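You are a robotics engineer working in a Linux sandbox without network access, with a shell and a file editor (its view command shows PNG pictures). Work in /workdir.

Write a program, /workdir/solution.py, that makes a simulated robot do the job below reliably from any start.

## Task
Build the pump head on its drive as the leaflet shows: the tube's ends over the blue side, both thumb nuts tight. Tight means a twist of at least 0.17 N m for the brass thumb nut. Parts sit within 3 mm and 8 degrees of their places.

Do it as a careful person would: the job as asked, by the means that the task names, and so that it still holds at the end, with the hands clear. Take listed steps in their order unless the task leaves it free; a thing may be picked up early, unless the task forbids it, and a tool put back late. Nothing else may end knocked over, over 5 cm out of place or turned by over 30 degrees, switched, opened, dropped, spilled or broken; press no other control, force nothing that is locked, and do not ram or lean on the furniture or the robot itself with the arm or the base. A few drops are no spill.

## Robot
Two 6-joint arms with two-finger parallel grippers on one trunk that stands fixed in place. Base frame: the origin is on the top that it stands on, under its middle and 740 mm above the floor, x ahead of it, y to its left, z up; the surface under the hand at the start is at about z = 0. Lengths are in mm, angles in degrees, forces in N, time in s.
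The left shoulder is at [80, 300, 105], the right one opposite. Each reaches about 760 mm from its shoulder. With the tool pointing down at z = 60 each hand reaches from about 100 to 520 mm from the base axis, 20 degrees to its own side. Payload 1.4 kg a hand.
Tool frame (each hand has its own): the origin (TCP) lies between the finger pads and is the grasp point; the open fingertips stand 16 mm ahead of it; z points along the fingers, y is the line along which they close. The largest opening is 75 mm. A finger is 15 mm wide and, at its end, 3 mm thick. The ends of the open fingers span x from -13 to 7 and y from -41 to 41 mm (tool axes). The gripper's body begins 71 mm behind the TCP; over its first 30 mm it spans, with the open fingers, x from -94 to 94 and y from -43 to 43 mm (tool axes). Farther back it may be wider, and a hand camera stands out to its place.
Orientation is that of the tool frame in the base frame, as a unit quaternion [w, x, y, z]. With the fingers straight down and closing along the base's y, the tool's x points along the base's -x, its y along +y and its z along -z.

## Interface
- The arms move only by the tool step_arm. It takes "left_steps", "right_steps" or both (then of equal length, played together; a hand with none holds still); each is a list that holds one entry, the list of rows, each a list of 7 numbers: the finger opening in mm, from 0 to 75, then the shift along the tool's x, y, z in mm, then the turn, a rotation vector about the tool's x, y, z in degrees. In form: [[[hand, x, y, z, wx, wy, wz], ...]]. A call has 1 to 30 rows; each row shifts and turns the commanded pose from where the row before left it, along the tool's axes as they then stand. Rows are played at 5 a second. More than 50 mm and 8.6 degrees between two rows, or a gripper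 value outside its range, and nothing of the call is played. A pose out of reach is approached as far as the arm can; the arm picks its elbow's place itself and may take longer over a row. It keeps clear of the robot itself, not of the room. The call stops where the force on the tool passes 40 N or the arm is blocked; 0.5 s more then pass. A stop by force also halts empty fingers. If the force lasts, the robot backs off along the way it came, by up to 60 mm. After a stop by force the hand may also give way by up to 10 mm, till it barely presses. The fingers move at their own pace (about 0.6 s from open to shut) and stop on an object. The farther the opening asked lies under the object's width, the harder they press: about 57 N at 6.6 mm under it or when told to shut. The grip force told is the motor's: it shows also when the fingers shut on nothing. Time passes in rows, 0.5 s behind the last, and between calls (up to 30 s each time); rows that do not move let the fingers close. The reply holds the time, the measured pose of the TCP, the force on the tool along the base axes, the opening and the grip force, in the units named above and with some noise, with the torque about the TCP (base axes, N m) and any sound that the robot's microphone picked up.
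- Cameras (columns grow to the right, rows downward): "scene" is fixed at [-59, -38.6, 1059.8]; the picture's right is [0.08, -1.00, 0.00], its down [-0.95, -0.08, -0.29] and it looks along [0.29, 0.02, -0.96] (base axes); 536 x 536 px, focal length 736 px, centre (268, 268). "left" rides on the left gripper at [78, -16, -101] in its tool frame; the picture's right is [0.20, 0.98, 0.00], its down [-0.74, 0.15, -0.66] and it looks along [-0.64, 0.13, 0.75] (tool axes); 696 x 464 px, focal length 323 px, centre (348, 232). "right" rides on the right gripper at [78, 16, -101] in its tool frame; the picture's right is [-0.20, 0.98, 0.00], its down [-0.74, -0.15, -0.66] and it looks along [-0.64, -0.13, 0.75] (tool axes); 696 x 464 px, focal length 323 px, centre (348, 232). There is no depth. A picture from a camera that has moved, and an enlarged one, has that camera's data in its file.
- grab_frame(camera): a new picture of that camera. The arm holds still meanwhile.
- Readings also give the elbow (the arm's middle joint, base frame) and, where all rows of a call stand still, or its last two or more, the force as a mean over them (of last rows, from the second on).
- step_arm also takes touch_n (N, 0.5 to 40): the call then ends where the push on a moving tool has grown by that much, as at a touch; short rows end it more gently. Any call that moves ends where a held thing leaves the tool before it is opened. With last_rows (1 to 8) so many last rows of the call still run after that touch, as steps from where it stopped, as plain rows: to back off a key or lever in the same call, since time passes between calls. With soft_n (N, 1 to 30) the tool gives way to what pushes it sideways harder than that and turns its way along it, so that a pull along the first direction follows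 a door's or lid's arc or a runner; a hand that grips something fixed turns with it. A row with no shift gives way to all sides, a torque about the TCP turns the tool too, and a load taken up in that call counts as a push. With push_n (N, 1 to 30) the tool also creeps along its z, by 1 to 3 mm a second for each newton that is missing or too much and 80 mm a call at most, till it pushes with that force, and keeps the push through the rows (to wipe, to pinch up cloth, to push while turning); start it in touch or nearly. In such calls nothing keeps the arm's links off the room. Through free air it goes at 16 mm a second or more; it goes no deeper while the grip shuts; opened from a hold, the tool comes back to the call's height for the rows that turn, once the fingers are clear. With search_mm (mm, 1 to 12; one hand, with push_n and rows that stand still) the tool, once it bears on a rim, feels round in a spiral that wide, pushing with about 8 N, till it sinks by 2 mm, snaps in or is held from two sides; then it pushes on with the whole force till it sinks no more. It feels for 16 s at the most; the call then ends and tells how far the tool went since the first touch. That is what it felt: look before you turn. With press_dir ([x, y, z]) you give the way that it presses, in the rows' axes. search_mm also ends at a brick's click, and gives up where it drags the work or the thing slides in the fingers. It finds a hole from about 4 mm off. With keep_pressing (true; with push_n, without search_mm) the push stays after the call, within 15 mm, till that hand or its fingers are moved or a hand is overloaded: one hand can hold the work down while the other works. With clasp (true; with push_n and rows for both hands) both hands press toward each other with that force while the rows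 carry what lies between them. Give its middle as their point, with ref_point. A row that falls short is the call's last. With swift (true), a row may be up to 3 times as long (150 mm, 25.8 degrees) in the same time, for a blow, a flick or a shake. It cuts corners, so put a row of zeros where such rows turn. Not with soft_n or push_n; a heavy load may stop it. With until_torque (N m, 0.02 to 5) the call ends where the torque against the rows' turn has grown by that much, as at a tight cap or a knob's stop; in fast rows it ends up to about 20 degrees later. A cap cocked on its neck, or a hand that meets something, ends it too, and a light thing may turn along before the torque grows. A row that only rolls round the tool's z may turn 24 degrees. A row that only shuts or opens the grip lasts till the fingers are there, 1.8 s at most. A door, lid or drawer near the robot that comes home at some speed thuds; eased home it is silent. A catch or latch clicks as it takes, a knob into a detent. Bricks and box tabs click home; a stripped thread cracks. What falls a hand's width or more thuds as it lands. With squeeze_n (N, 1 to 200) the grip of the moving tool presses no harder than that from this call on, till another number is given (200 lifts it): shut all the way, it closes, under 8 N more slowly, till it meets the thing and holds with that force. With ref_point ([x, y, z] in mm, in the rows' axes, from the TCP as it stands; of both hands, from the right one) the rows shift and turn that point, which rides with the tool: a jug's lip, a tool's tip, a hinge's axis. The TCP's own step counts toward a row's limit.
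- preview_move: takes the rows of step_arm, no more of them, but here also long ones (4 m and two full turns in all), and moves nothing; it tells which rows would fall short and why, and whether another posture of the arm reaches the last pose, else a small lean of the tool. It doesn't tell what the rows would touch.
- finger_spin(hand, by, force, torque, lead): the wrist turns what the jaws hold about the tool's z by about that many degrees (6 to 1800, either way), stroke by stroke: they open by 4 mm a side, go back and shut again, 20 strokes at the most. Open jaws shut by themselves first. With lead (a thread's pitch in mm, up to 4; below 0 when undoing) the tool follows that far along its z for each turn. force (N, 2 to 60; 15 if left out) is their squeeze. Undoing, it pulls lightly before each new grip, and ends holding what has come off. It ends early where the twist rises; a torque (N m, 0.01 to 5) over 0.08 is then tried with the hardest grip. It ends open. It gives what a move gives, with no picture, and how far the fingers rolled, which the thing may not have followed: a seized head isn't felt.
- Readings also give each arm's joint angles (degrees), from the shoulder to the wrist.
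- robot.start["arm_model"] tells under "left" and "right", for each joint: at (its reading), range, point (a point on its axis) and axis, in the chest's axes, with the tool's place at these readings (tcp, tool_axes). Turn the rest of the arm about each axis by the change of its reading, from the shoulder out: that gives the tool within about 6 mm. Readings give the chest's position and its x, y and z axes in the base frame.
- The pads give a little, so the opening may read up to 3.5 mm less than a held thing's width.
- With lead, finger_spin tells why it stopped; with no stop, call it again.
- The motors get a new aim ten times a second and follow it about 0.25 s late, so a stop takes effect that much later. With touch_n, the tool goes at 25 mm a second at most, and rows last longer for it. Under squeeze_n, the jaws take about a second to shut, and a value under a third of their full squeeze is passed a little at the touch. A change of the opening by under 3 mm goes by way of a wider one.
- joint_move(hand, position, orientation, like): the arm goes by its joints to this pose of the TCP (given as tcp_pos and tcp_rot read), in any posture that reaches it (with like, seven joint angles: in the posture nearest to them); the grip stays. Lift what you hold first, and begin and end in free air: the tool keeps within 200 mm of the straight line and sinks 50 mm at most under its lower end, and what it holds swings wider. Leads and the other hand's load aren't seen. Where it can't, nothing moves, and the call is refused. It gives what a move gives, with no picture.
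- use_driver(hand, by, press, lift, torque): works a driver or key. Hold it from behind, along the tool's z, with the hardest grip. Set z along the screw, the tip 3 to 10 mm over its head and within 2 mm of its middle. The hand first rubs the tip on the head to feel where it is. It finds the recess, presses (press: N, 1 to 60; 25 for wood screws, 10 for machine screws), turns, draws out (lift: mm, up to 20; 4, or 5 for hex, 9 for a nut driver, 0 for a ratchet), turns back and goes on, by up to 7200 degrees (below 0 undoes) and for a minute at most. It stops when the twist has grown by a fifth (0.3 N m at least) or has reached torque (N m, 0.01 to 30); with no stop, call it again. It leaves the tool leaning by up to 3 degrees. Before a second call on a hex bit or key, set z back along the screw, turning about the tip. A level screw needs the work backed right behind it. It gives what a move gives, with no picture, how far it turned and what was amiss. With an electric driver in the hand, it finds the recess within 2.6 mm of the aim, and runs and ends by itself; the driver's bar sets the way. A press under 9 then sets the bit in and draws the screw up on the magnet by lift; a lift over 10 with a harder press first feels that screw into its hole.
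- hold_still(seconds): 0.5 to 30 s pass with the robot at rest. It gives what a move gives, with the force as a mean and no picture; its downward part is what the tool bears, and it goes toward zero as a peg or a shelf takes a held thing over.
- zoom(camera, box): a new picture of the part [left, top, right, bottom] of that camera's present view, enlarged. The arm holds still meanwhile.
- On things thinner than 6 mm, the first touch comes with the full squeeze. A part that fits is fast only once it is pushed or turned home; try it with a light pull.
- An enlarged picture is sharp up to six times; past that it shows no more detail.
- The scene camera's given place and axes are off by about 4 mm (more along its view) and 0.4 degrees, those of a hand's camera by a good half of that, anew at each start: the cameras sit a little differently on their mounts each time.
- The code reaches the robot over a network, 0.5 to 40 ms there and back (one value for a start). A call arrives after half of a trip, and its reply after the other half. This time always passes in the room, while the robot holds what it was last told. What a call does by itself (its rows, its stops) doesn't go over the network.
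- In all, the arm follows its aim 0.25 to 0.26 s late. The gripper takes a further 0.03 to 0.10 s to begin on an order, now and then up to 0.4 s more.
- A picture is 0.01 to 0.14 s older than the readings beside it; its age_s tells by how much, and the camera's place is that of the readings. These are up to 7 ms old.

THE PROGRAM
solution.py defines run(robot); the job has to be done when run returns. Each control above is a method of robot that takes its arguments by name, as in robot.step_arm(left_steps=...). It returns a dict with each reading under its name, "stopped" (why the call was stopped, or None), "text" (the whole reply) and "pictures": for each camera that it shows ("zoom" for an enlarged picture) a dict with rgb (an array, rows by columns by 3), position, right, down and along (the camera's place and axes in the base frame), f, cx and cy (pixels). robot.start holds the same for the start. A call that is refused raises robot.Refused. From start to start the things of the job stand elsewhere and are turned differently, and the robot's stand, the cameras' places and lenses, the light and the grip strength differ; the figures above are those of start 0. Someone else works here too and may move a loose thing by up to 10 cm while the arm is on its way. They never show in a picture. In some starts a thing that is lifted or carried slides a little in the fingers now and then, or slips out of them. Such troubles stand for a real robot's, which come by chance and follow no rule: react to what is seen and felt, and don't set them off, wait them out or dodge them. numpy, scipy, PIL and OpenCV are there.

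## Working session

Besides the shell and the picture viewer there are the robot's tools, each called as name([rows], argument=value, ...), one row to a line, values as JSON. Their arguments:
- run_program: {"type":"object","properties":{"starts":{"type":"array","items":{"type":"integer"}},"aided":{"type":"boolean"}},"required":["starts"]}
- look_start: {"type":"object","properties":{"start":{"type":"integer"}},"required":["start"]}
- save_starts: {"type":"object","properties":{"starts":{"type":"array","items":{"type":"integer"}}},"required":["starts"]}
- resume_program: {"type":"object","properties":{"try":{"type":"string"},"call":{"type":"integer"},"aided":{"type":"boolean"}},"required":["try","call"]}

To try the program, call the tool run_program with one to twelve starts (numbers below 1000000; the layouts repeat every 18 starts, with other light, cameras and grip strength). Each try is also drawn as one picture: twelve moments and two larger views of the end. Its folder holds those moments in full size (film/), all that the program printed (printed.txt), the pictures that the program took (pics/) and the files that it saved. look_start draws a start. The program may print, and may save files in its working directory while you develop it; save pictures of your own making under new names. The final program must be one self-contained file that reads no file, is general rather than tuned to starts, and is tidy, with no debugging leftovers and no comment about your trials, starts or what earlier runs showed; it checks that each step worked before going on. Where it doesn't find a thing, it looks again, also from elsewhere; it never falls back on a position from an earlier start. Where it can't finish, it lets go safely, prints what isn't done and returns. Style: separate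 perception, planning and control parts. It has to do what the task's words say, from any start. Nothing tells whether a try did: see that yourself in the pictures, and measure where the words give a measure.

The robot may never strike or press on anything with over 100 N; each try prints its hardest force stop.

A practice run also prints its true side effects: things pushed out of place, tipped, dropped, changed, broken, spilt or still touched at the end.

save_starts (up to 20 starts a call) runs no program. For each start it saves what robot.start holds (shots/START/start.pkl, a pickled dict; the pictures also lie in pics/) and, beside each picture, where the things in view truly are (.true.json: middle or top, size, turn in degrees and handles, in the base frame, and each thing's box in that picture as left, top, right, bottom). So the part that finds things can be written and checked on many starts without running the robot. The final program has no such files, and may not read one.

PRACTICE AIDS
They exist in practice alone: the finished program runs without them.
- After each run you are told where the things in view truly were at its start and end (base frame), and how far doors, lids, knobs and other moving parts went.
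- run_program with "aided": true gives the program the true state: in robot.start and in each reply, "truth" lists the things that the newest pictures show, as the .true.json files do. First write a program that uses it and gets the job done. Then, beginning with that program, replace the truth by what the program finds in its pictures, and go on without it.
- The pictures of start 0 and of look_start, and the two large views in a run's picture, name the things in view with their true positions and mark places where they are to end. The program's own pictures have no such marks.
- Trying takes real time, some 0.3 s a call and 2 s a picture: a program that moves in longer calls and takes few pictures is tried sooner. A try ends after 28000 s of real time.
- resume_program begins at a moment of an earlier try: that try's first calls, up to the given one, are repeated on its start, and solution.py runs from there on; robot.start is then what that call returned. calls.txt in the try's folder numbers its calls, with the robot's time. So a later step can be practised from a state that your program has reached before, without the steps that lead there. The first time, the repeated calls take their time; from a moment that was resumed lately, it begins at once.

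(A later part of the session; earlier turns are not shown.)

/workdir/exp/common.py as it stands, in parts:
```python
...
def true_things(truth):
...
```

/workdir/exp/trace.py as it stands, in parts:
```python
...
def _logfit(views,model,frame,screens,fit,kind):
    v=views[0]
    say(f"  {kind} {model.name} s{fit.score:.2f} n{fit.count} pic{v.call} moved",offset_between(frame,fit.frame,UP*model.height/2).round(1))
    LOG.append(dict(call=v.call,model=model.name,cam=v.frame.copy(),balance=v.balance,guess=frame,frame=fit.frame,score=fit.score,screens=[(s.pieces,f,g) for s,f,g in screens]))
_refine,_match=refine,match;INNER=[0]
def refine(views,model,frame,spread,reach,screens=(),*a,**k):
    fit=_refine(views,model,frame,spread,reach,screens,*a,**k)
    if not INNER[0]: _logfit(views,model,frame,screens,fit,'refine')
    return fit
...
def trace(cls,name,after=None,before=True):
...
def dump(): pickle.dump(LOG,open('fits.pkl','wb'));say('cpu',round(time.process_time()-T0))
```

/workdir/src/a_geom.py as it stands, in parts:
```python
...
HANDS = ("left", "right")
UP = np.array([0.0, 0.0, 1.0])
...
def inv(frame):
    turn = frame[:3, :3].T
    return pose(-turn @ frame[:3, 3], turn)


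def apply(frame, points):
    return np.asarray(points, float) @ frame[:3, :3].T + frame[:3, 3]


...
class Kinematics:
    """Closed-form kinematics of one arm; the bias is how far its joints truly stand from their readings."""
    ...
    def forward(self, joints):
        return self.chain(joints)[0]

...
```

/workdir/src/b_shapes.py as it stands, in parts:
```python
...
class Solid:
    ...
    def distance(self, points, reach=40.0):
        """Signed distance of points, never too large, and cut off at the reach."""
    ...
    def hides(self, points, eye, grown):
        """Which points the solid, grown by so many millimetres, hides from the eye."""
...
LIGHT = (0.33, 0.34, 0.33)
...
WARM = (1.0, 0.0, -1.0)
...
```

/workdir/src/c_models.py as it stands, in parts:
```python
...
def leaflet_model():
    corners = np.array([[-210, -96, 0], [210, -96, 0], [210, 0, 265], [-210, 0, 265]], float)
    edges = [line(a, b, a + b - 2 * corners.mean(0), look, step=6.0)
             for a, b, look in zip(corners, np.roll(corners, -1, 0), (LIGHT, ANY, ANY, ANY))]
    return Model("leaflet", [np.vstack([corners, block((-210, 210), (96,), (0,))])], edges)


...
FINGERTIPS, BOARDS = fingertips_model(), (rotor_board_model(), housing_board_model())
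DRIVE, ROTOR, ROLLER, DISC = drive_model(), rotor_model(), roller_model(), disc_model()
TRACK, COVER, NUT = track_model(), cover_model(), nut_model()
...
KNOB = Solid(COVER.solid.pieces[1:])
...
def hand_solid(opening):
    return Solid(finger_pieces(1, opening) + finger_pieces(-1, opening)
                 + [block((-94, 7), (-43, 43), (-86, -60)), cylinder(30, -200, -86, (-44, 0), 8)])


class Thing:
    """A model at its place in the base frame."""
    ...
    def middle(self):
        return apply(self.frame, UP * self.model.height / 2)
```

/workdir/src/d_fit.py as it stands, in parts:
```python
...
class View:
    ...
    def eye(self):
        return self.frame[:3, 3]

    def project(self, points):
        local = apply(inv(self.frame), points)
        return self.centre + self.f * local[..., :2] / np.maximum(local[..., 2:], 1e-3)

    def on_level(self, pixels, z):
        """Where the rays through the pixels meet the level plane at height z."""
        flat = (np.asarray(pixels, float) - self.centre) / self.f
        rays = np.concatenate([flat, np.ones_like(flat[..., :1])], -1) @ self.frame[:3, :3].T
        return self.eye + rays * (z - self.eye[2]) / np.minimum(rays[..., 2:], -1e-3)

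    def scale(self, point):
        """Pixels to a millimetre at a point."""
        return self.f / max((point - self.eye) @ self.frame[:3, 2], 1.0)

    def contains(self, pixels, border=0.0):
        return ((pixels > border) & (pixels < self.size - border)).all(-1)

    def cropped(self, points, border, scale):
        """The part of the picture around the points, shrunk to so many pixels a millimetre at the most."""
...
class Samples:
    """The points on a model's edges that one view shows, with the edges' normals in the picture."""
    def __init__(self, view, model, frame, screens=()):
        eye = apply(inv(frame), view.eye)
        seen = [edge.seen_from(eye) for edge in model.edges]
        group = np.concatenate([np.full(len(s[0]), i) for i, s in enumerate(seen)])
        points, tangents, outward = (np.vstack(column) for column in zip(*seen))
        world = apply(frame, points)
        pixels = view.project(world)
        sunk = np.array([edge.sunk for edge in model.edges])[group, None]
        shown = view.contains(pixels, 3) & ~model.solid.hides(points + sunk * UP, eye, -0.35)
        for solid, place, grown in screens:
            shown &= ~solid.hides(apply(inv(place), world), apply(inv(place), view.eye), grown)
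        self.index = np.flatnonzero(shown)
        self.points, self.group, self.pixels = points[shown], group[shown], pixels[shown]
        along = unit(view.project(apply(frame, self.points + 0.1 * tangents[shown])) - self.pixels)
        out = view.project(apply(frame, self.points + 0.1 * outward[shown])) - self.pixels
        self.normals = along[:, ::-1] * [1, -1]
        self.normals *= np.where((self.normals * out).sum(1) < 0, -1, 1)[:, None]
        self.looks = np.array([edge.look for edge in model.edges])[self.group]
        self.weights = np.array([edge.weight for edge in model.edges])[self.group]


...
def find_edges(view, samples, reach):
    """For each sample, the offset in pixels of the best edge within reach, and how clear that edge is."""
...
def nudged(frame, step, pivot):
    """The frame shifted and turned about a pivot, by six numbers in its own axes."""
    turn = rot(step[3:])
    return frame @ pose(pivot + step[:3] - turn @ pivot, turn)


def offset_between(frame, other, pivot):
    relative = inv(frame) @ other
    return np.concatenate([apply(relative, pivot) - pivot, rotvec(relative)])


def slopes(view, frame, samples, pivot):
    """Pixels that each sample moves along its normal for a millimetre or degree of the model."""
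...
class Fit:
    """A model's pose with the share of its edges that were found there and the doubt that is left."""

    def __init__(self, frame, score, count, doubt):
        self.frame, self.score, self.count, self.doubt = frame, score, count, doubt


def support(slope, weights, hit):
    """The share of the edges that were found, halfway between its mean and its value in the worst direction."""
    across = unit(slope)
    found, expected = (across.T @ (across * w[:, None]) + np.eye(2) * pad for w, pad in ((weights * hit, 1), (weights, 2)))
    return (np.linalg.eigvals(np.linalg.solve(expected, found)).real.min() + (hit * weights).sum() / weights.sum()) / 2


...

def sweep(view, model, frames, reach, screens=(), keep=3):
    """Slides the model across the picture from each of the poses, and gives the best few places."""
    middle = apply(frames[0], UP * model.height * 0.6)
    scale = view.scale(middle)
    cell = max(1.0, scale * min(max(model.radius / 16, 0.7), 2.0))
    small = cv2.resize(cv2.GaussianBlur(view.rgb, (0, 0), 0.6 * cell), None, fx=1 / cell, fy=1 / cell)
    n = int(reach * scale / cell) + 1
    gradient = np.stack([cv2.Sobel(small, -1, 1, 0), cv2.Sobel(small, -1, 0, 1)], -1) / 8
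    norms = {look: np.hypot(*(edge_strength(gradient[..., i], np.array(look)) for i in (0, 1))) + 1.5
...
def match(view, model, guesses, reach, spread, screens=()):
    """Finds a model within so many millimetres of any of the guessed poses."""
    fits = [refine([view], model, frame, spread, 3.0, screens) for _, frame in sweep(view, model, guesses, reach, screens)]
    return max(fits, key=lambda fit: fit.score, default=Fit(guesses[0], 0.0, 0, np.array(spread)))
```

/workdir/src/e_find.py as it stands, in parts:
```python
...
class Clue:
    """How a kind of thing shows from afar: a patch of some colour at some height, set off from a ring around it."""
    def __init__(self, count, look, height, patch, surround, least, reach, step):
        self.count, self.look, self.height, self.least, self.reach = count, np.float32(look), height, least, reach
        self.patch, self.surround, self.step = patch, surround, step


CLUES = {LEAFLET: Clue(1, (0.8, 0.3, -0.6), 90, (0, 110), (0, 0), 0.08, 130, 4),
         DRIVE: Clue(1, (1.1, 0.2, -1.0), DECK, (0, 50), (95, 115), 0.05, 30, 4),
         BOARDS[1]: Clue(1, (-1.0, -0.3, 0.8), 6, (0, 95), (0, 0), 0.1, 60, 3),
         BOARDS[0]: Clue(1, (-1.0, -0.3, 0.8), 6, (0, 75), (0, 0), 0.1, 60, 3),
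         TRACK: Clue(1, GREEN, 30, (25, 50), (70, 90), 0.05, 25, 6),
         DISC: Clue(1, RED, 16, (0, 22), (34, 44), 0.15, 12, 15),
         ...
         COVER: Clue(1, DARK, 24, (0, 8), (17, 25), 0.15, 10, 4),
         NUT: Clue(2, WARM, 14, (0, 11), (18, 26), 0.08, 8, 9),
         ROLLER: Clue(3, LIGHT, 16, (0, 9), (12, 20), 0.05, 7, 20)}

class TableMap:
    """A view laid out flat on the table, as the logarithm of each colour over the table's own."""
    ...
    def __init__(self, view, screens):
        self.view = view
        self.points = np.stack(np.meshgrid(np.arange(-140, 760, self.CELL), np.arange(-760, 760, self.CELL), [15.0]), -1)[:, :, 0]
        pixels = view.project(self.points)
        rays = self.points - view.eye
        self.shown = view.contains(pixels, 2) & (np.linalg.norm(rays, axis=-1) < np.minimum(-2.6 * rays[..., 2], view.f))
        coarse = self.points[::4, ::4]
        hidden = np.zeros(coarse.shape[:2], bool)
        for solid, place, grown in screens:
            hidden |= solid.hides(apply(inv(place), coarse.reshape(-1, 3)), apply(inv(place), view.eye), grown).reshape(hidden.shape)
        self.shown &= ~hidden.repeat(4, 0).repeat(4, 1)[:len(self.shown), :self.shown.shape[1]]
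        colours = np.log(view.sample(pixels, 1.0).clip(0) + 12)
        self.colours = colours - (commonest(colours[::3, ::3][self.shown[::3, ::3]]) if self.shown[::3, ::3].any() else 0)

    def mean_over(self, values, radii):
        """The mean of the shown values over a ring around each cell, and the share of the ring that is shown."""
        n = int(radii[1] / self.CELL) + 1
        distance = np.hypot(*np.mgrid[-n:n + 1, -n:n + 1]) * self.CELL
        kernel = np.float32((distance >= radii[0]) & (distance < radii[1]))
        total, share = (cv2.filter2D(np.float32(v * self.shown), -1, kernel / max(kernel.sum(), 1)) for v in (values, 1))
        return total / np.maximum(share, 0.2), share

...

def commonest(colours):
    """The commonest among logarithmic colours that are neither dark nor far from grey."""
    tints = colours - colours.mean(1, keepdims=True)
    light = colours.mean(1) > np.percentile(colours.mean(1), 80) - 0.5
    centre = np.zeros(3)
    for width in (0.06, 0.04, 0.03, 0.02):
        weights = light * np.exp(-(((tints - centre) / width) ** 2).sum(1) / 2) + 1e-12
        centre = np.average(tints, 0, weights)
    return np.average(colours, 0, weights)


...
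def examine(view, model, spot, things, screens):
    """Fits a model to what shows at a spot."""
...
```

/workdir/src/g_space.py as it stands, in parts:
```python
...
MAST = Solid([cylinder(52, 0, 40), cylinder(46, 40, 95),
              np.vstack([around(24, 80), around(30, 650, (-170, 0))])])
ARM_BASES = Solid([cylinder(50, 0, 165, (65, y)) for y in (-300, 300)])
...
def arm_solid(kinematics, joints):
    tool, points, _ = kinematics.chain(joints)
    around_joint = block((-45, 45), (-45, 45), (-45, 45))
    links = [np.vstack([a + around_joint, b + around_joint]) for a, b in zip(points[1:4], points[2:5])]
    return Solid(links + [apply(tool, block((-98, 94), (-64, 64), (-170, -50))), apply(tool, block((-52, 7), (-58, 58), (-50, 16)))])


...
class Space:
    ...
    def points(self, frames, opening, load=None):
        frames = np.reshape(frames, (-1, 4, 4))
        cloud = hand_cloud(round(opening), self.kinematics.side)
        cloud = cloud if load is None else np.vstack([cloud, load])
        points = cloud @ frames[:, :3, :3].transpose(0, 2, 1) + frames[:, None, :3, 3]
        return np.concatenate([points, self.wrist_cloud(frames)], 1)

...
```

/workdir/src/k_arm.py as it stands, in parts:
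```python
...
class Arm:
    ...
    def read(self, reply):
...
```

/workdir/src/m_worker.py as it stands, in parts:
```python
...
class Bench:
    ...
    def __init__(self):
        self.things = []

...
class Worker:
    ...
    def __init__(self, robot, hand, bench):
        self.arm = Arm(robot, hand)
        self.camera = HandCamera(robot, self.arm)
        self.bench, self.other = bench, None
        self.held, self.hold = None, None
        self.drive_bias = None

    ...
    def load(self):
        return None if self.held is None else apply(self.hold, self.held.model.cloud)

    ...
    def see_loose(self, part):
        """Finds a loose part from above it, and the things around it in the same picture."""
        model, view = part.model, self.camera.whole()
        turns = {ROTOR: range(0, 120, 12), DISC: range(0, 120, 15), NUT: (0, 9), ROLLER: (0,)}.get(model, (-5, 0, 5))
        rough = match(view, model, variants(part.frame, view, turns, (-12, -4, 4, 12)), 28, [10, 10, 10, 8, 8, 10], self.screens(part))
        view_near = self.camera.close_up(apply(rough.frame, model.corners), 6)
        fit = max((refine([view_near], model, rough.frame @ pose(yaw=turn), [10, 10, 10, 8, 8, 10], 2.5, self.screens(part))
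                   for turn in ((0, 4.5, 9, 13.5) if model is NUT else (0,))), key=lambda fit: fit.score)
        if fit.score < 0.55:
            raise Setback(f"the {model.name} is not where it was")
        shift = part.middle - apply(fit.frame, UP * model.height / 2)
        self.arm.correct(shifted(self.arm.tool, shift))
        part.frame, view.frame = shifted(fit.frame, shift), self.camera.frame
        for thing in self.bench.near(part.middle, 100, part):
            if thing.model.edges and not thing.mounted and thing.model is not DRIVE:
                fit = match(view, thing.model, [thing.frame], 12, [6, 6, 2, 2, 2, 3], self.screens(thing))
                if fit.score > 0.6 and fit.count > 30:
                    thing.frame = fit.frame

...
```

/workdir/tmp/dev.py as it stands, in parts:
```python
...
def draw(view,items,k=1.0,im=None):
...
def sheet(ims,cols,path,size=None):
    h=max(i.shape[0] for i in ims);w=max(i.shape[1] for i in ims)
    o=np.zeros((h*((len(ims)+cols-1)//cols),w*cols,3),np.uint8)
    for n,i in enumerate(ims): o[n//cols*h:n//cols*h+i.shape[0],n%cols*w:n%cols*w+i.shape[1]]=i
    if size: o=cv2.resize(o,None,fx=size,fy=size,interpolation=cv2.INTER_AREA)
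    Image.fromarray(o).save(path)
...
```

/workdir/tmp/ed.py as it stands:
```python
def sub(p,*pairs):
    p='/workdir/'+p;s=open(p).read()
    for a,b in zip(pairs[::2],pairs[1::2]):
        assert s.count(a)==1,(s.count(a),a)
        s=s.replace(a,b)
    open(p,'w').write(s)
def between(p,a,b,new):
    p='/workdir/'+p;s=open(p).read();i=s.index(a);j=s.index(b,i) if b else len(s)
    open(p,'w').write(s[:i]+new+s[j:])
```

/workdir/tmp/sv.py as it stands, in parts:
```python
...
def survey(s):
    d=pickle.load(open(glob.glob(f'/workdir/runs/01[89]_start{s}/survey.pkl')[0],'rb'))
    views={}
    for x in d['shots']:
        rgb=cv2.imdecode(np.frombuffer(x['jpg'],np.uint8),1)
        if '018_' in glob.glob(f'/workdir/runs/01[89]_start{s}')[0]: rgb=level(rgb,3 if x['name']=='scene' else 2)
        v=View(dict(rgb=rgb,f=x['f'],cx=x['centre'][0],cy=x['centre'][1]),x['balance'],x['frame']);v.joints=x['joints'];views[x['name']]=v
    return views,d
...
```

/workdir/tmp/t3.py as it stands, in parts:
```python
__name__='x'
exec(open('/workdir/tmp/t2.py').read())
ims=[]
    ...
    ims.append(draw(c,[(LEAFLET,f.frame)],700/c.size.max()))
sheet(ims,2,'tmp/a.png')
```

```bash
cd /workdir && cat > tmp/t.py <<'E'
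exec(open('/workdir/tmp/ed.py').read())
sub('src/c_models.py','[210, 0, 265], [-210, 0, 265]]','[210, 50, 265], [-210, 50, 265]]')
sub('src/e_find.py','''        coarse = self.points[::4, ::4]
        hidden = np.zeros(coarse.shape[:2], bool)
        for solid, place, grown in screens:
            hidden |= solid.hides(apply(inv(place), coarse.reshape(-1, 3)), apply(inv(place), view.eye), grown).reshape(hidden.shape)
        self.shown &= ~hidden.repeat(4, 0).repeat(4, 1)[:len(self.shown), :self.shown.shape[1]]
''','''        for screen in screens:
            self.blank(*screen)
''','''    def mean_over(''','''    def blank(self, solid, place, grown):
        """Leaves out what a solid hides."""
        coarse = apply(inv(place), self.points[1::3, 1::3])
        hidden = solid.hides(coarse.reshape(-1, 3), apply(inv(place), self.view.eye), grown).reshape(coarse.shape[:2])
        self.shown &= ~hidden.repeat(3, 0).repeat(3, 1)

    def mean_over(''','np.arange(-760, 760, self.CELL)','np.arange(-750, 750, self.CELL)')
open('/workdir/src/e_find.py','a').write('''

def scan(view, known, screens):
    """Finds in a view the things that are not among the known ones."""
    things, screens = list(known), screens + [thing.screen for thing in known]
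    table = TableMap(view, screens)
    for model, clue in CLUES.items():
        missing = clue.count - sum(thing.model is model for thing in things)
        spots = list(table.spots(clue))[:missing + 4] if missing > 0 else []
        fits = sorted((examine(view, model, spot, things, screens) for spot, _ in spots), key=lambda fit: -fit.score)
        DBG(model,fits)
        for fit in fits:
            thing = Thing(model, fit.frame)
            if missing and fit.score > clue.sure and not any(thing.overlaps(other) for other in things):
                missing -= 1
                things.append(thing)
                if model not in BOARDS:
                    screens.append(thing.screen)
                    table.blank(*thing.screen)
    return things[len(known):]
''')
sub('src/e_find.py','self.patch, self.surround, self.step = patch, surround, step','self.patch, self.surround, self.step, self.sure = patch, surround, step, 0.6')
sub('src/c_models.py','''        return apply(self.frame, UP * self.model.height / 2)
''','''        return apply(self.frame, UP * self.model.height / 2)

    @property
    def screen(self):
        return KNOB if self.model is COVER else self.model.solid, self.frame, 0.3

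    def overlaps(self, other):
        if (self.model in BOARDS) != (other.model in BOARDS):
            return False
        return other.model.solid.distance(apply(inv(other.frame) @ self.frame, self.model.cloud)).min() < -4
''')
sub('src/e_find.py','[thing.screen for thing in known]','[thing.screen for thing in known if thing.model not in BOARDS]')
E
python3 tmp/t.py; cat > tmp/t2.py <<'E'
exec(open('/workdir/tmp/sv.py').read())
def truth(s):
    T={}
    for f in glob.glob(f'/workdir/shots/{s%18}/pics/*.true.json'):
        for t in json.load(open(f))['things']: T[t['name'],tuple(t['centre'])]=t
    return true_things(T.values())
def robot_screens(v,d,name):
    out=[(MAST,np.eye(4),0),(ARM_BASES,np.eye(4),0)]
    for h,q in zip(HANDS,v.joints):
        k=Kinematics(d['start']['arm_model'][h],np.array(d['start']['chest position']))
        out.append((hand_solid(75),k.forward(q),2.0) if name.startswith(h) else (arm_solid(k,q),np.eye(4),-15))
    return out
def job(a):
    s,names=a;global DBG
    views,d=survey(s);T=truth(s);txt=[]
    for name,v in views.items():
        if not name.startswith(names): continue
        t0=time.time();out=[];tol=25 if name=='scene' else 60
        def err(m,f): return min([np.linalg.norm((t.middle-apply(f,UP*m.height/2))[:2]) for t in T if t.model is m] or [999])
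        def DBG(m,fits):
            out.append(m.name[:7]+' '+' '.join((f"*{f.score*100:.0f}({err(m,f.frame):.0f})" if err(m,f.frame)<tol else f"{f.score*100:.0f}") for i,f in enumerate(fits) if i<=CLUES[m].count or err(m,f.frame)<tol))
        found=scan(v,[],robot_screens(v,d,name))
        false=[f'{t.model.name}{t.middle[:2].round()}' for t in found if err(t.model,t.frame)>=tol]
        miss=[f'{t.model.name}{t.middle[:2].round()}' for t in T if not any(f.model is t.model and np.linalg.norm((f.middle-t.middle)[:2])<tol for f in found)]
        txt.append(f"{s} {name} {time.time()-t0:.0f}s "+' | '.join(out)+(f'\n    FALSE {false}' if false else '')+(f'\n    MISS {miss}' if miss and name=='scene' else ''))
        pickle.dump([(t.model.name,t.frame) for t in found],open(f'/workdir/tmp/found_{s}_{name}.pkl','wb'))
    return '\n'.join(txt)
if __name__=='__main__':
    import multiprocessing as mp
    cv2.setNumThreads(1)
    with mp.Pool(2) as p:
        for r in p.imap(job,[(int(s),tuple(sys.argv[1].split(','))) for s in sys.argv[2:]]): print(r,flush=True)
E
export OMP_NUM_THREADS=1 OPENBLAS_NUM_THREADS=1; python3 tmp/t2.py scene $(seq 18 35)
```

```text
18 scene 20s leaflet 29 27 | drive *93(9) 38 | housing *79(10) 50 | rotor b *75(10) 51 | track *90(10) 26 | disc *79(9) 32 | rotor 47 35 | cover 39 28 | nut 84 81 59 | roller 79 75 74 64
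    FALSE ['nut[471. -58.]', 'nut[ 704. -199.]', 'roller[ -87. -528.]', 'roller[-138.  526.]', 'roller[-82. 493.]']
    MISS ['rotor[189. 279.]', 'roller[102.  37.]', 'roller[416. 263.]', 'roller[413.  85.]', 'cover[ 341. -248.]', 'nut[402. -63.]', 'nut[ 464. -249.]', 'leaflet[558.  44.]']
19 scene 22s leaflet *94(12) 44 | drive *93(13) 32 | housing *72(14) 60 | rotor b *81(13) 63 | track *80(15) 32 | disc *87(10) 18 | rotor *89(13) 42 | cover *78(15) 28 | nut 53 48 46 | roller *89(13) 67 67 58
    FALSE ['roller[ -99. -106.]', 'roller[222. 394.]']
    MISS ['roller[142. -82.]', 'roller[147.  35.]', 'nut[ 113. -203.]', 'nut[ 219. -436.]']
20 scene 19s leaflet 86 *62(9) | drive *88(6) 42 | housing *97(4) 25 | rotor b *45(23) 36 | track 39 30 | disc *60(13) 26 | rotor 37 35 | cover 42 37 | nut *88(5) 75 74 | roller 77 67 59 54
    FALSE ['leaflet[807. 603.]', 'nut[522.  41.]', 'roller[ 73. 437.]', 'roller[ -47. -106.]']
    MISS ['rotor[171. 398.]', 'roller[414. 316.]', 'roller[396. 269.]', 'roller[173. 191.]', 'track[  -4. -117.]', 'cover[282.  -1.]', 'nut[ 325. -282.]', 'rotor board[285. 367.]', 'leaflet[574. 135.]']
21 scene 21s leaflet *99(6) *99(6) | drive *97(7) 39 | housing *66(6) 43 | rotor b *58(10) 35 | track *92(6) 28 | disc *89(6) 24 | rotor *88(7) 43 | cover *92(8) 39 | nut *94(4) *93(3) 59 | roller 82 71 67 56
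    FALSE ['roller[ 310. -260.]', 'roller[221. 401.]']
    MISS ['roller[193. 141.]', 'roller[469. 138.]', 'roller[142. 210.]', 'rotor board[327. 300.]']
22 scene 21s leaflet 69 33 | drive *89(6) 38 | housing *98(8) 41 | rotor b *77(6) 40 | track 23 19 | disc *90(7) 27 | rotor *93(6) 56 | cover *78(9) 45 | nut *96(7) *91(8) 75 | roller 77 67 62 60
    FALSE ['leaflet[-190. -381.]', 'roller[538. 364.]', 'roller[ 24. 153.]', 'roller[ 410. -575.]']
    MISS ['roller[470. 181.]', 'roller[ 336. -172.]', 'roller[64. 50.]', 'track[  82. -527.]', 'leaflet[ 627. -115.]']
23 scene 21s leaflet *99(8) *99(8) | drive *83(8) 36 | housing *97(8) 43 | rotor b *80(6) 63 | track *91(8) 33 | disc *87(9) 24 | rotor *89(9) 42 | cover *63(7) 31 | nut *97(9) *92(8) 75 | roller *95(9) *93(8) 76 61
    FALSE ['roller[-43. 420.]']
24 scene 22s leaflet *96(8) *94(8) | drive *88(9) 42 | housing *99(8) 50 | rotor b *51(11) 40 | track *92(8) 33 | disc *89(7) 26 | rotor *90(11) 52 | cover *78(8) 26 | nut 62 59 57 | roller 74 72 71 64
    FALSE ['nut[355. 286.]', 'roller[515. 437.]', 'roller[-46. 300.]', 'roller[523. 162.]']
    MISS ['roller[205. 213.]', 'roller[450. 250.]', 'roller[443.  99.]', 'nut[333. 172.]', 'nut[364.  70.]', 'rotor board[325. 332.]']
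25 scene 20s leaflet *99(9) 50 | drive *59(4) 35 | housing 55 51 | rotor b *91(5) 44 | track 20 19 | disc *88(5) 29 | rotor *91(4) 46 | cover *58(5) 26 | nut *95(8) 74 73 | roller 64 49 48 45
    FALSE ['nut[462. 577.]', 'roller[546. 369.]']
    MISS ['drive[333. 182.]', 'roller[460. 205.]', 'roller[154. 374.]', 'roller[174. 451.]', 'track[ 291. -221.]', 'cover[ 476. -129.]', 'nut[ 138. -109.]', 'housing board[336. -65.]']
26 scene 27s leaflet *99(4) 29 | drive *94(8) 28 | housing 37 29 | rotor b *79(4) 73 | track *91(10) 26 | disc *86(4) 23 | rotor *81(5) 35 | cover 33 27 | nut 60 57 52 | roller 81 71 69 63
    FALSE ['nut[473. 276.]', 'roller[ -15. -247.]', 'roller[-104.  271.]', 'roller[246. 347.]']
    MISS ['roller[117. 159.]', 'roller[433. 150.]', 'roller[321. -11.]', 'cover[ 427. -354.]', 'nut[380. -10.]', 'nut[ 139. -232.]', 'housing board[ 299. -350.]']
27 scene 15s leaflet  | drive *95(4) 42 | housing 18 | rotor b *77(7) | track 17 16 | disc *91(3) | rotor *81(3) 44 | cover 28 27 | nut *84(4) 78 55 | roller 62 58 48 45
    FALSE ['nut[-57. 311.]', 'roller[524.  36.]']
    MISS ['roller[457.  63.]', 'roller[446. -61.]', 'roller[368.  32.]', 'track[ 218. -462.]', 'cover[ 442. -353.]', 'housing board[ 343. -293.]', 'leaflet[615. -21.]']
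28 scene 24s leaflet *99(5) 50 | drive *95(7) 29 | housing *94(5) 32 | rotor b *52(11) 33 | track *93(5) 27 | disc *89(6) 26 | rotor 44 41 | cover 35 27 | nut 66 56 55 | roller 84 66 65 64
    FALSE ['nut[358. 229.]', 'roller[223.  -2.]', 'roller[ 304. -144.]', 'roller[396. 504.]']
    MISS ['rotor[325. 339.]', 'roller[262.  98.]', 'roller[73. 85.]', 'roller[362. -69.]', 'cover[ 190. -395.]', 'nut[ 308. -141.]', 'nut[233.   2.]', 'rotor board[319. 273.]']
29 scene 21s leaflet  | drive 37 34 | housing 44 42 | rotor b *73(4) 42 | track 29 26 | disc *84(15) 22 | rotor *87(5) *66(7) | cover 22 21 | nut 63 60 59 | roller *93(4) 58 54 52
    FALSE ['nut[237.  35.]']
    MISS ['drive[217.  -3.]', 'roller[457.  73.]', 'roller[353.  66.]', 'track[ 263. -194.]', 'cover[ 208. -413.]', 'nut[ 429. -117.]', 'nut[ 335. -397.]', 'housing board[ 332. -302.]', 'leaflet[619. -15.]']
30 scene 22s leaflet *79(6) *77(6) | drive *95(6) 33 | housing *94(6) 40 | rotor b *84(7) 30 | track *90(7) 31 | disc *84(7) | rotor 39 37 | cover *84(7) 28 | nut *94(6) *93(4) 64 | roller 91 *88(7) *86(6) 75
    FALSE ['roller[ 132. -423.]']
    MISS ['rotor[314. 424.]', 'roller[180. 147.]']
31 scene 20s leaflet  | drive *90(9) 44 | housing 58 34 | rotor b *88(9) 29 | track 23 18 | disc *83(13) | rotor *85(9) 44 | cover 34 15 | nut *86(10) 70 63 | roller 65 64 62 61
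    FALSE ['nut[638. 222.]', 'roller[520. 118.]', 'roller[527. 398.]', 'roller[517.  90.]']
    MISS ['roller[451. 265.]', 'roller[379. 278.]', 'roller[209. 358.]', 'track[183. -63.]', 'cover[ 400. -107.]', 'nut[126. 145.]', 'leaflet[620. 195.]', 'housing board[318. -76.]']
32 scene 24s leaflet *99(15) 63 | drive *90(14) 36 | housing 35 33 | rotor b *86(14) 34 | track 25 22 | disc *86(14) 25 | rotor *90(14) 40 | cover 32 29 | nut *93(14) 77 64 | roller 74 70 64 59
    FALSE ['nut[458. 311.]', 'roller[350. 304.]', 'roller[   2. -413.]', 'roller[325. 418.]']
    MISS ['roller[ 86. 164.]', 'roller[ 164. -148.]', 'roller[414. 145.]', 'track[ 283. -404.]', 'cover[ 443. -429.]', 'nut[  97. -519.]', 'housing board[ 337. -404.]']
33 scene 24s leaflet *99(5) 66 | drive *89(4) 42 | housing *95(4) 38 | rotor b 67 *65(4) | track 48 27 | disc *89(8) 30 | rotor *92(3) 43 | cover 37 20 | nut 66 65 52 | roller *93(6) 85 75 61
    FALSE ['rotor board[ 286. -287.]', 'nut[387. 166.]', 'nut[521. 458.]', 'roller[350. 416.]', 'roller[310. 401.]']
    MISS ['roller[209. 111.]', 'roller[376. 359.]', 'track[ 274. -294.]', 'cover[ 390. -381.]', 'nut[367.  21.]', 'nut[394. -62.]', 'rotor board[335. 217.]']
34 scene 27s leaflet *85(23) *75(14) | drive *95(10) 48 | housing *91(10) 21 | rotor b *54(6) 54 | track *91(6) *65(18) | disc *90(11) | rotor *88(4) 32 | cover *57(12) 30 | nut *93(9) *91(7) 66 | roller *74(8) 61 54 51
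    FALSE ['roller[539. -18.]']
    MISS ['roller[501. 176.]', 'roller[ 117. -101.]', 'cover[ 452. -474.]', 'rotor board[335. 117.]']
35 scene 25s leaflet 94 *83(9) | drive *84(9) 30 | housing 30 28 | rotor b *59(9) 36 | track 37 28 | disc *77(10) 29 | rotor *85(9) 47 | cover 43 30 | nut 71 64 64 | roller 74 63 53 48
    FALSE ['leaflet[791. 297.]', 'nut[320.  42.]', 'nut[301.  38.]', 'roller[292. 272.]', 'roller[-36. 110.]']
    MISS ['roller[ 148. -110.]', 'roller[  80. -139.]', 'roller[ 47. -83.]', 'track[ 364. -456.]', 'cover[  91. -460.]', 'nut[ 368. -193.]', 'nut[ 352. -336.]', 'housing board[ 291. -429.]', 'leaflet[ 582. -160.]', 'rotor board[285.  67.]']
```

```bash
cd /workdir && cat > tmp/t.py <<'E'
__name__='x'
exec(open('/workdir/tmp/t2.py').read())
rows=[];GT={}
for s in range(18,36):
    views,d=survey(s);T=truth(s);v=views['scene'];rs=robot_screens(v,d,'scene');tm=TableMap(v,rs)
    ims=[]
    for m in (ROTOR,ROLLER,NUT,COVER):
        for t in [t for t in T if t.model is m]+[None]*(CLUES[m].count-len([t for t in T if t.model is m])):
            if t is None: ims.append(np.zeros((110,110,3),np.uint8));continue
            p=v.project(t.middle);k=v.scale(t.middle)*(36 if m.radius<30 else 80)
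            M=np.array([[k/55,0,p[0]-k],[0,k/55,p[1]-k]])
            im=cv2.warpAffine(np.clip(v.rgb,0,255).astype(np.uint8),M,(110,110),flags=cv2.WARP_INVERSE_MAP|cv2.INTER_LINEAR)
            c=((v.on_level(p,15)[:2]-[-140,-750])/2).astype(int)
            cv2.putText(im,f'{s}'+('' if tm.shown[c[1],c[0]] else ' X'),(2,10),0,.35,(255,255,0),1);ims.append(im)
    rows.append(np.hstack(ims))
sheet(rows,2,'tmp/a.png')
E
python3 tmp/t.py
```

```text
(no output)
```

View /workdir/tmp/a.png

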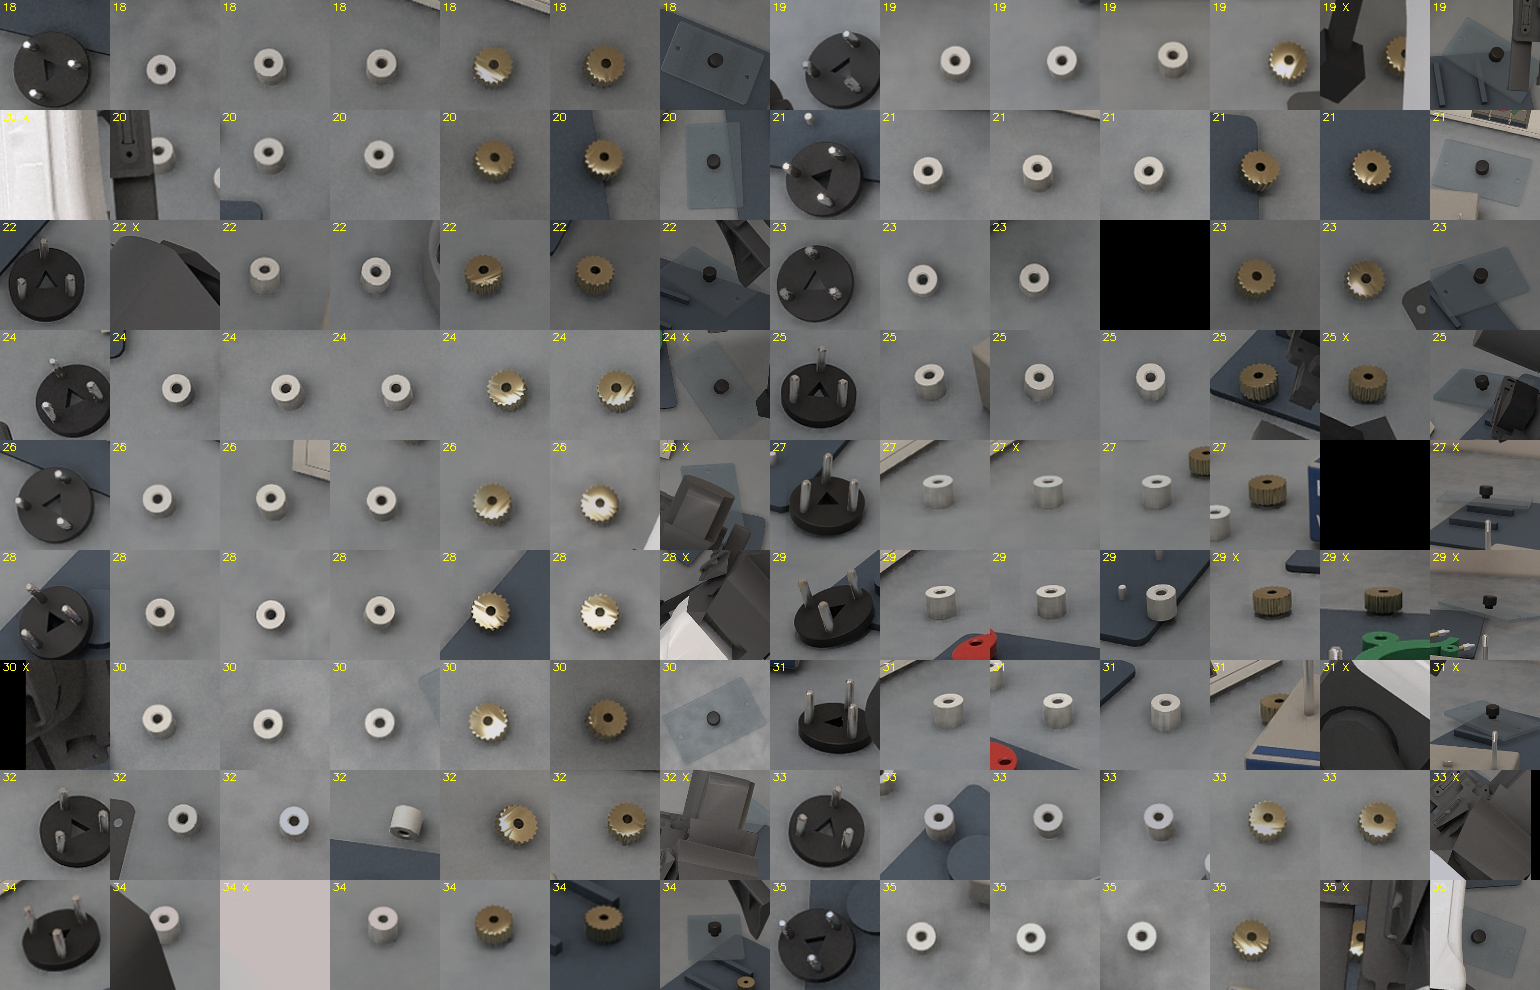

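```bash
cd /workdir && cat > tmp/t.py <<'E'
exec(open('/workdir/tmp/ed.py').read())
between('src/e_find.py','    def mean_over(','def commonest','''    def mean_over(self, values, radii, sector=(0, 360)):
        """The mean of the shown values over a part of a ring around each cell, and the share of it that is shown."""
        n = int(radii[1] / self.CELL) + 1
        x, y = np.mgrid[-n:n + 1, -n:n + 1] * self.CELL
        kernel = np.float32((np.hypot(x, y) >= radii[0]) & (np.hypot(x, y) < radii[1])
                            & ((np.degrees(np.arctan2(y, x)) - sector[0]) % 360 < sector[1]))
        total, share = (cv2.filter2D(np.float32(v * self.shown), -1, kernel / kernel.sum()) for v in (values, 1))
        return total / np.maximum(share, 0.05), share

    def spots(self, clue):
        """Places that answer to a clue, the best first, each with how strongly it does."""
        values = self.colours @ clue.look
        answer, share = self.mean_over(values, clue.patch)
        if clue.surround:
            sides = np.sort([self.mean_over(values, clue.surround, (start, 45))[0] for start in range(0, 360, 45)], 0)
            answer = answer - sides[-2]
        answer = answer * np.clip(share * 2.5 - 1, 0, 1)
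        size = int(clue.patch[1] / self.CELL) | 1
        peaks = (answer == cv2.dilate(answer, np.ones((size, size)))) & (answer > clue.least)
        order = np.argsort(-answer[peaks])
        return zip(self.view.on_level(self.view.project(self.points[peaks][order]), clue.height), answer[peaks][order])


''')
sub('src/e_find.py','(0, 110), (0, 0)','(0, 110), None','(0, 95), (0, 0)','(0, 95), None','(0, 75), (0, 0)','(0, 75), None',
 'NUT: Clue(2, WARM, 14, (0, 11), (18, 26)','NUT: Clue(2, (0.3, 0.7, -1.0), 14, (0, 11), (18, 28)',
 'ROLLER: Clue(3, LIGHT, 16, (0, 9), (12, 20)','ROLLER: Clue(3, LIGHT, 16, (3.5, 9), (12, 22)','-2.6 * rays','-4.5 * rays',
 '''        fits = sorted((examine(view, model, spot, things, screens) for spot, _ in spots), key=lambda fit: -fit.score)
''','''        fits = [examine(view, model, spot, things, screens) for spot, _ in spots]
        for fit,(_,a) in zip(fits,spots): fit.answer=a;fit.score*=min(1,fit.share/0.6)
        fits.sort(key=lambda fit: -fit.score)
''')
sub('src/d_fit.py','''        shown = view.contains(pixels, 3) & ~model.solid.hides(points + sunk * UP, eye, -0.35)
''','''        facing = ~model.solid.hides(points + sunk * UP, eye, -0.35)
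        shown = view.contains(pixels, 3) & facing
''','''        self.index = np.flatnonzero(shown)
''','''        self.share = shown.sum() / max(facing.sum(), 1)
''','''    def __init__(self, frame, score, count, doubt):
        self.frame, self.score, self.count, self.doubt = frame, score, count, doubt''',
'''    def __init__(self, frame, score=0.0, share=0.0):
        self.frame, self.score, self.share = frame, score, share''',
'''"""A model's pose with the share of its edges that were found there and the doubt that is left."""''',
'''"""A model's pose; the share tells how much of it is in view, the score how much of that was found there."""''',
'Fit(guesses[0], 0.0, 0, np.array(spread))','Fit(guesses[0])')
between('src/d_fit.py','def refine(','def sweep(','''def refine(view, model, frame, spread, reach, screens=()):
    """Pulls a model onto the edges within reach of it; spread is how far each way it is likely to lie off."""
    fit, pivot = Fit(frame), UP * model.height * 0.6
    stiffness = np.diag(1.0 / np.square(spread))
    for reach in [reach * 0.6 ** i for i in range(12) if reach * 0.6 ** i > 0.3] + [0.3, 0.3]:
        samples = Samples(view, model, fit.frame, screens)
        if not len(samples.points):
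            return Fit(frame)
        scale = view.scale(apply(fit.frame, pivot))
        span, noise = max(reach * scale, 2.0), max(0.12 * scale, 0.8)
        offsets, clear = find_edges(view, samples, span)
        slope = slopes(view, fit.frame, samples, pivot)
        drift, step = offset_between(frame, fit.frame, pivot), np.zeros(6)
        for _ in range(5):
            miss = offsets - slope @ step
            trust = samples.weights * clear / (1 + (3 * miss / span) ** 2) ** 2 / max(noise, span / 6) ** 2 / 4
            step = np.linalg.solve(slope.T @ (slope * trust[:, None]) + stiffness, slope.T @ (trust * offsets) - stiffness @ drift)
        hit = clear * (np.abs(offsets - slope @ step) < 1.5 * noise)
        fit = Fit(nudged(fit.frame, step, pivot), support(slope[:, :2], samples.weights, hit), samples.share)
    return fit


''')
import re
for f in ('src/d_fit.py','src/m_worker.py'):
    s=open(f).read();s=re.sub(r'refine\(\[(\w+)\]',r'refine(\1',s);s=s.replace('fit.count > 30','fit.share > 0.3');open(f,'w').write(s)
sub('exp/trace.py','n{fit.count}','v{fit.share:.1f}','if not INNER[0]: _logfit(views,','if not INNER[0]: _logfit([views],')
sub('tmp/t2.py','''f"*{f.score*100:.0f}({err(m,f.frame):.0f})" if err(m,f.frame)<tol else f"{f.score*100:.0f}")''','''f"*{f.score*100:.0f}/{f.answer*100:.0f}" if err(m,f.frame)<tol else f"{f.score*100:.0f}/{f.answer*100:.0f}")''','m.name[:7]','m.name[:3]+m.name[-1]',"if i<=CLUES[m].count or err(m,f.frame)<tol","if (i<=CLUES[m].count and f.score>.5) or err(m,f.frame)<tol")
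E
python3 tmp/t.py; export OMP_NUM_THREADS=1 OPENBLAS_NUM_THREADS=1; python3 tmp/t2.py scene $(seq 18 35)
```

```text
18 scene 20s leat  | drie *93/15 | houd *79/37 50/30 | rotd *75/36 51/39 | trak *90/13 | disc *79/60 | rotr  | covr  | nutt *92/32 *92/25 80/12 | rolr *95/36 *93/33 *93/33 79/31
    MISS ['rotor[189. 279.]', 'cover[ 341. -248.]', 'leaflet[558.  44.]']
19 scene 22s leat *94/18 | drie *93/14 | houd *72/41 | rotd *81/32 | trak *80/18 | disc *86/59 | rotr *89/71 | covr *78/77 | nutt *89/24 57/11 | rolr *90/33 *89/35 *84/33 61/16
    MISS ['nut[ 219. -436.]']
20 scene 16s leat *62/18 | drie *88/17 | houd *97/36 | rotd *32/14 | trak  | disc *59/38 | rotr  | covr *91/65 | nutt *91/32 *88/32 61/10 | rolr *88/33 *85/31 69/49 64/21
    FALSE ['roller[ 73. 437.]']
    MISS ['rotor[171. 398.]', 'roller[414. 316.]', 'disc[317. 319.]', 'track[  -4. -117.]', 'rotor board[285. 367.]']
21 scene 20s leat *99/17 *99/18 | drie *97/21 *97/16 | houd *66/38 | rotd *58/35 | trak *92/12 | disc *89/66 | rotr  | covr *92/86 | nutt *94/33 *93/43 79/11 | rolr *92/35 *91/34 *86/31 67/24
    MISS ['rotor[238. 332.]', 'rotor board[327. 300.]']
22 scene 19s leat  | drie *89/17 | houd *98/38 | rotd *77/29 | trak  | disc *90/73 | rotr 55/50 | covr *78/84 | nutt *96/31 *91/31 68/23 | rolr *93/33 *91/39 80/17 67/23
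    FALSE ['roller[749.  36.]']
    MISS ['rotor[202.  65.]', 'roller[470. 181.]', 'track[  82. -527.]', 'leaflet[ 627. -115.]']
23 scene 20s leat *99/16 *99/14 | drie *85/16 | houd *97/40 | rotd *70/20 63/41 | trak *91/19 | disc *87/64 | rotr *89/74 | covr *63/73 | nutt *97/32 *92/27 | rolr *95/32 *93/40 77/37 64/11
    FALSE ['roller[-43. 420.]']
24 scene 24s leat *96/14 *94/15 | drie *89/14 | houd *99/37 | rotd *51/26 | trak *92/18 | disc *89/64 | rotr *91/86 | covr *78/65 | nutt *93/26 *92/24 64/17 | rolr *93/30 *89/31 *84/29 84/22
    MISS ['rotor board[325. 332.]']
25 scene 17s leat *99/16 | drie *59/15 | houd  | rotd *91/33 | trak  | disc *88/75 | rotr *91/89 | covr *58/94 | nutt *93/39 | rolr *92/38 *89/36 *89/33 57/19
    MISS ['drive[333. 182.]', 'track[ 291. -221.]', 'cover[ 476. -129.]', 'nut[ 138. -109.]', 'housing board[336. -65.]']
26 scene 23s leat *99/20 | drie *94/15 | houd  | rotd *79/32 | trak *91/14 | disc *86/63 | rotr  | covr  | nutt *87/24 *82/16 79/10 | rolr *88/35 *83/28 *81/31 61/27
    MISS ['rotor[191. 138.]', 'cover[ 427. -354.]', 'housing board[ 299. -350.]']
27 scene 18s leat 54/13 | drie *97/14 *96/23 | houd *78/38 | rotd *77/40 | trak  | disc *88/70 | rotr *80/59 | covr *37/89 *33/105 | nutt *84/27 *82/22 62/9 | rolr *89/31 *89/29 *86/31 78/23
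    MISS ['track[ 218. -462.]', 'cover[ 442. -353.]', 'leaflet[615. -21.]']
28 scene 20s leat *99/17 | drie *95/15 | houd *94/38 | rotd *52/34 | trak *93/10 | disc *89/63 | rotr *56/45 | covr  | nutt *87/16 *85/24 72/11 | rolr *93/33 *88/31 *84/30 84/20
    MISS ['rotor[325. 339.]', 'cover[ 190. -395.]', 'rotor board[319. 273.]']
29 scene 23s leat *96/15 61/15 | drie *93/19 | houd *87/41 | rotd *73/42 | trak *59/29 *43/17 *43/11 | disc *94/71 | rotr  | covr *52/75 | nutt *91/19 *87/20 *85/25 | rolr *94/29 *93/35 *93/77 *93/32
    MISS ['rotor[414. 304.]', 'roller[353.  66.]', 'track[ 263. -194.]', 'cover[ 208. -413.]']
30 scene 15s leat *79/16 *77/15 | drie *95/15 | houd *94/36 | rotd *84/26 | trak *90/10 | disc *84/65 | rotr  | covr *84/59 | nutt *94/20 *93/32 54/12 | rolr 91/22 91/21 *90/33 *88/32 *86/34
    MISS ['rotor[314. 424.]']
31 scene 21s leat *96/18 *65/20 | drie *90/26 *90/20 | houd *69/36 | rotd *88/37 | trak  | disc *84/76 | rotr *85/105 | covr *91/73 *38/105 | nutt *88/20 *87/20 *84/23 *80/9 | rolr *97/35 *92/36 *91/36 60/17
    MISS ['track[183. -63.]', 'nut[126. 145.]']
32 scene 18s leat *99/15 63/25 | drie *90/14 | houd  | rotd *86/33 | trak  | disc *86/66 | rotr *90/84 | covr  | nutt *93/26 *93/31 66/9 | rolr *93/23 *90/22 *84/27 81/21
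    MISS ['track[ 283. -404.]', 'cover[ 443. -429.]', 'housing board[ 337. -404.]']
33 scene 21s leat *99/12 66/13 | drie *89/15 | houd *95/31 | rotd 67/36 *65/32 | trak  | disc *90/61 | rotr *92/81 50/38 | covr  | nutt *89/27 *89/21 71/8 | rolr *93/26 *88/24 *87/21 64/23
    FALSE ['rotor board[ 286. -287.]']
    MISS ['track[ 274. -294.]', 'cover[ 390. -381.]', 'rotor board[335. 217.]']
34 scene 22s leat *85/22 *75/18 | drie *95/20 | houd *91/41 | rotd 51/40 51/42 *35/16 | trak *80/22 | disc *90/80 | rotr *90/94 | covr *57/87 | nutt *93/41 *91/34 | rolr *91/31 *74/29 61/17 57/23
    FALSE ['roller[539. -18.]']
    MISS ['roller[501. 176.]', 'cover[ 452. -474.]', 'rotor board[335. 117.]']
35 scene 19s leat *83/18 53/10 | drie *83/15 | houd  | rotd *59/34 | trak  | disc *77/63 | rotr *85/39 51/50 | covr *69/65 | nutt *92/26 65/9 58/8 | rolr *94/31 *92/33 *92/33 82/19
    FALSE ['nut[504. 237.]']
    MISS ['track[ 364. -456.]', 'nut[ 352. -336.]', 'housing board[ 291. -429.]', 'rotor board[285.  67.]']
```

```bash
cd /workdir && cat > tmp/t4.py <<'E'
# t4.py view start:model ...   shows the examined spots
__name__='x'
exec(open('/workdir/tmp/t2.py').read())
rows=[]
for a in sys.argv[2:]:
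    s,mn=a.split(':');s=int(s);name=sys.argv[1]
    views,d=survey(s);T=truth(s);v=views[name];rs=robot_screens(v,d,name);m=[m for m in CLUES if m.name==mn.replace('_',' ')][0]
    known=[Thing([m for m in CLUES if m.name==n][0],f) for n,f in pickle.load(open(f'tmp/found_{s}_{name}.pkl','rb'))]
    known=[k for k in known if list(CLUES).index(k.model)<list(CLUES).index(m)]
    rs+=[k.screen for k in known if k.model not in BOARDS]
    tm=TableMap(v,rs);ims=[]
    for n,(spot,ans) in enumerate(list(tm.spots(CLUES[m]))[:8]):
        f=examine(v,m,spot,known,rs);c=v.cropped(np.vstack([apply(f.frame,m.corners),spot]),m.radius*.5+8,9);k=190/c.size.max()
        im=draw(c,[(m,f.frame,rs)],k);p=c.project(spot)*k;cv2.circle(im,(int(p[0]),int(p[1])),2,(255,0,0),-1)
        cv2.putText(im,f'{s} {f.score*100:.0f} v{f.share:.1f} a{ans*100:.0f}',(2,12),0,.45,(255,255,0),1)
        o=np.zeros((192,192,3),np.uint8);o[:im.shape[0],:im.shape[1]]=im;ims.append(o)
    rows.append(np.hstack(ims or [np.zeros((192,192,3),np.uint8)]))
sheet(rows,1,'tmp/a.png')
E
python3 tmp/t4.py scene 18:rotor 22:rotor 29:rotor 18:cover 30:roller 29:roller 18:leaflet 22:leaflet
```

```text
(no output)
```

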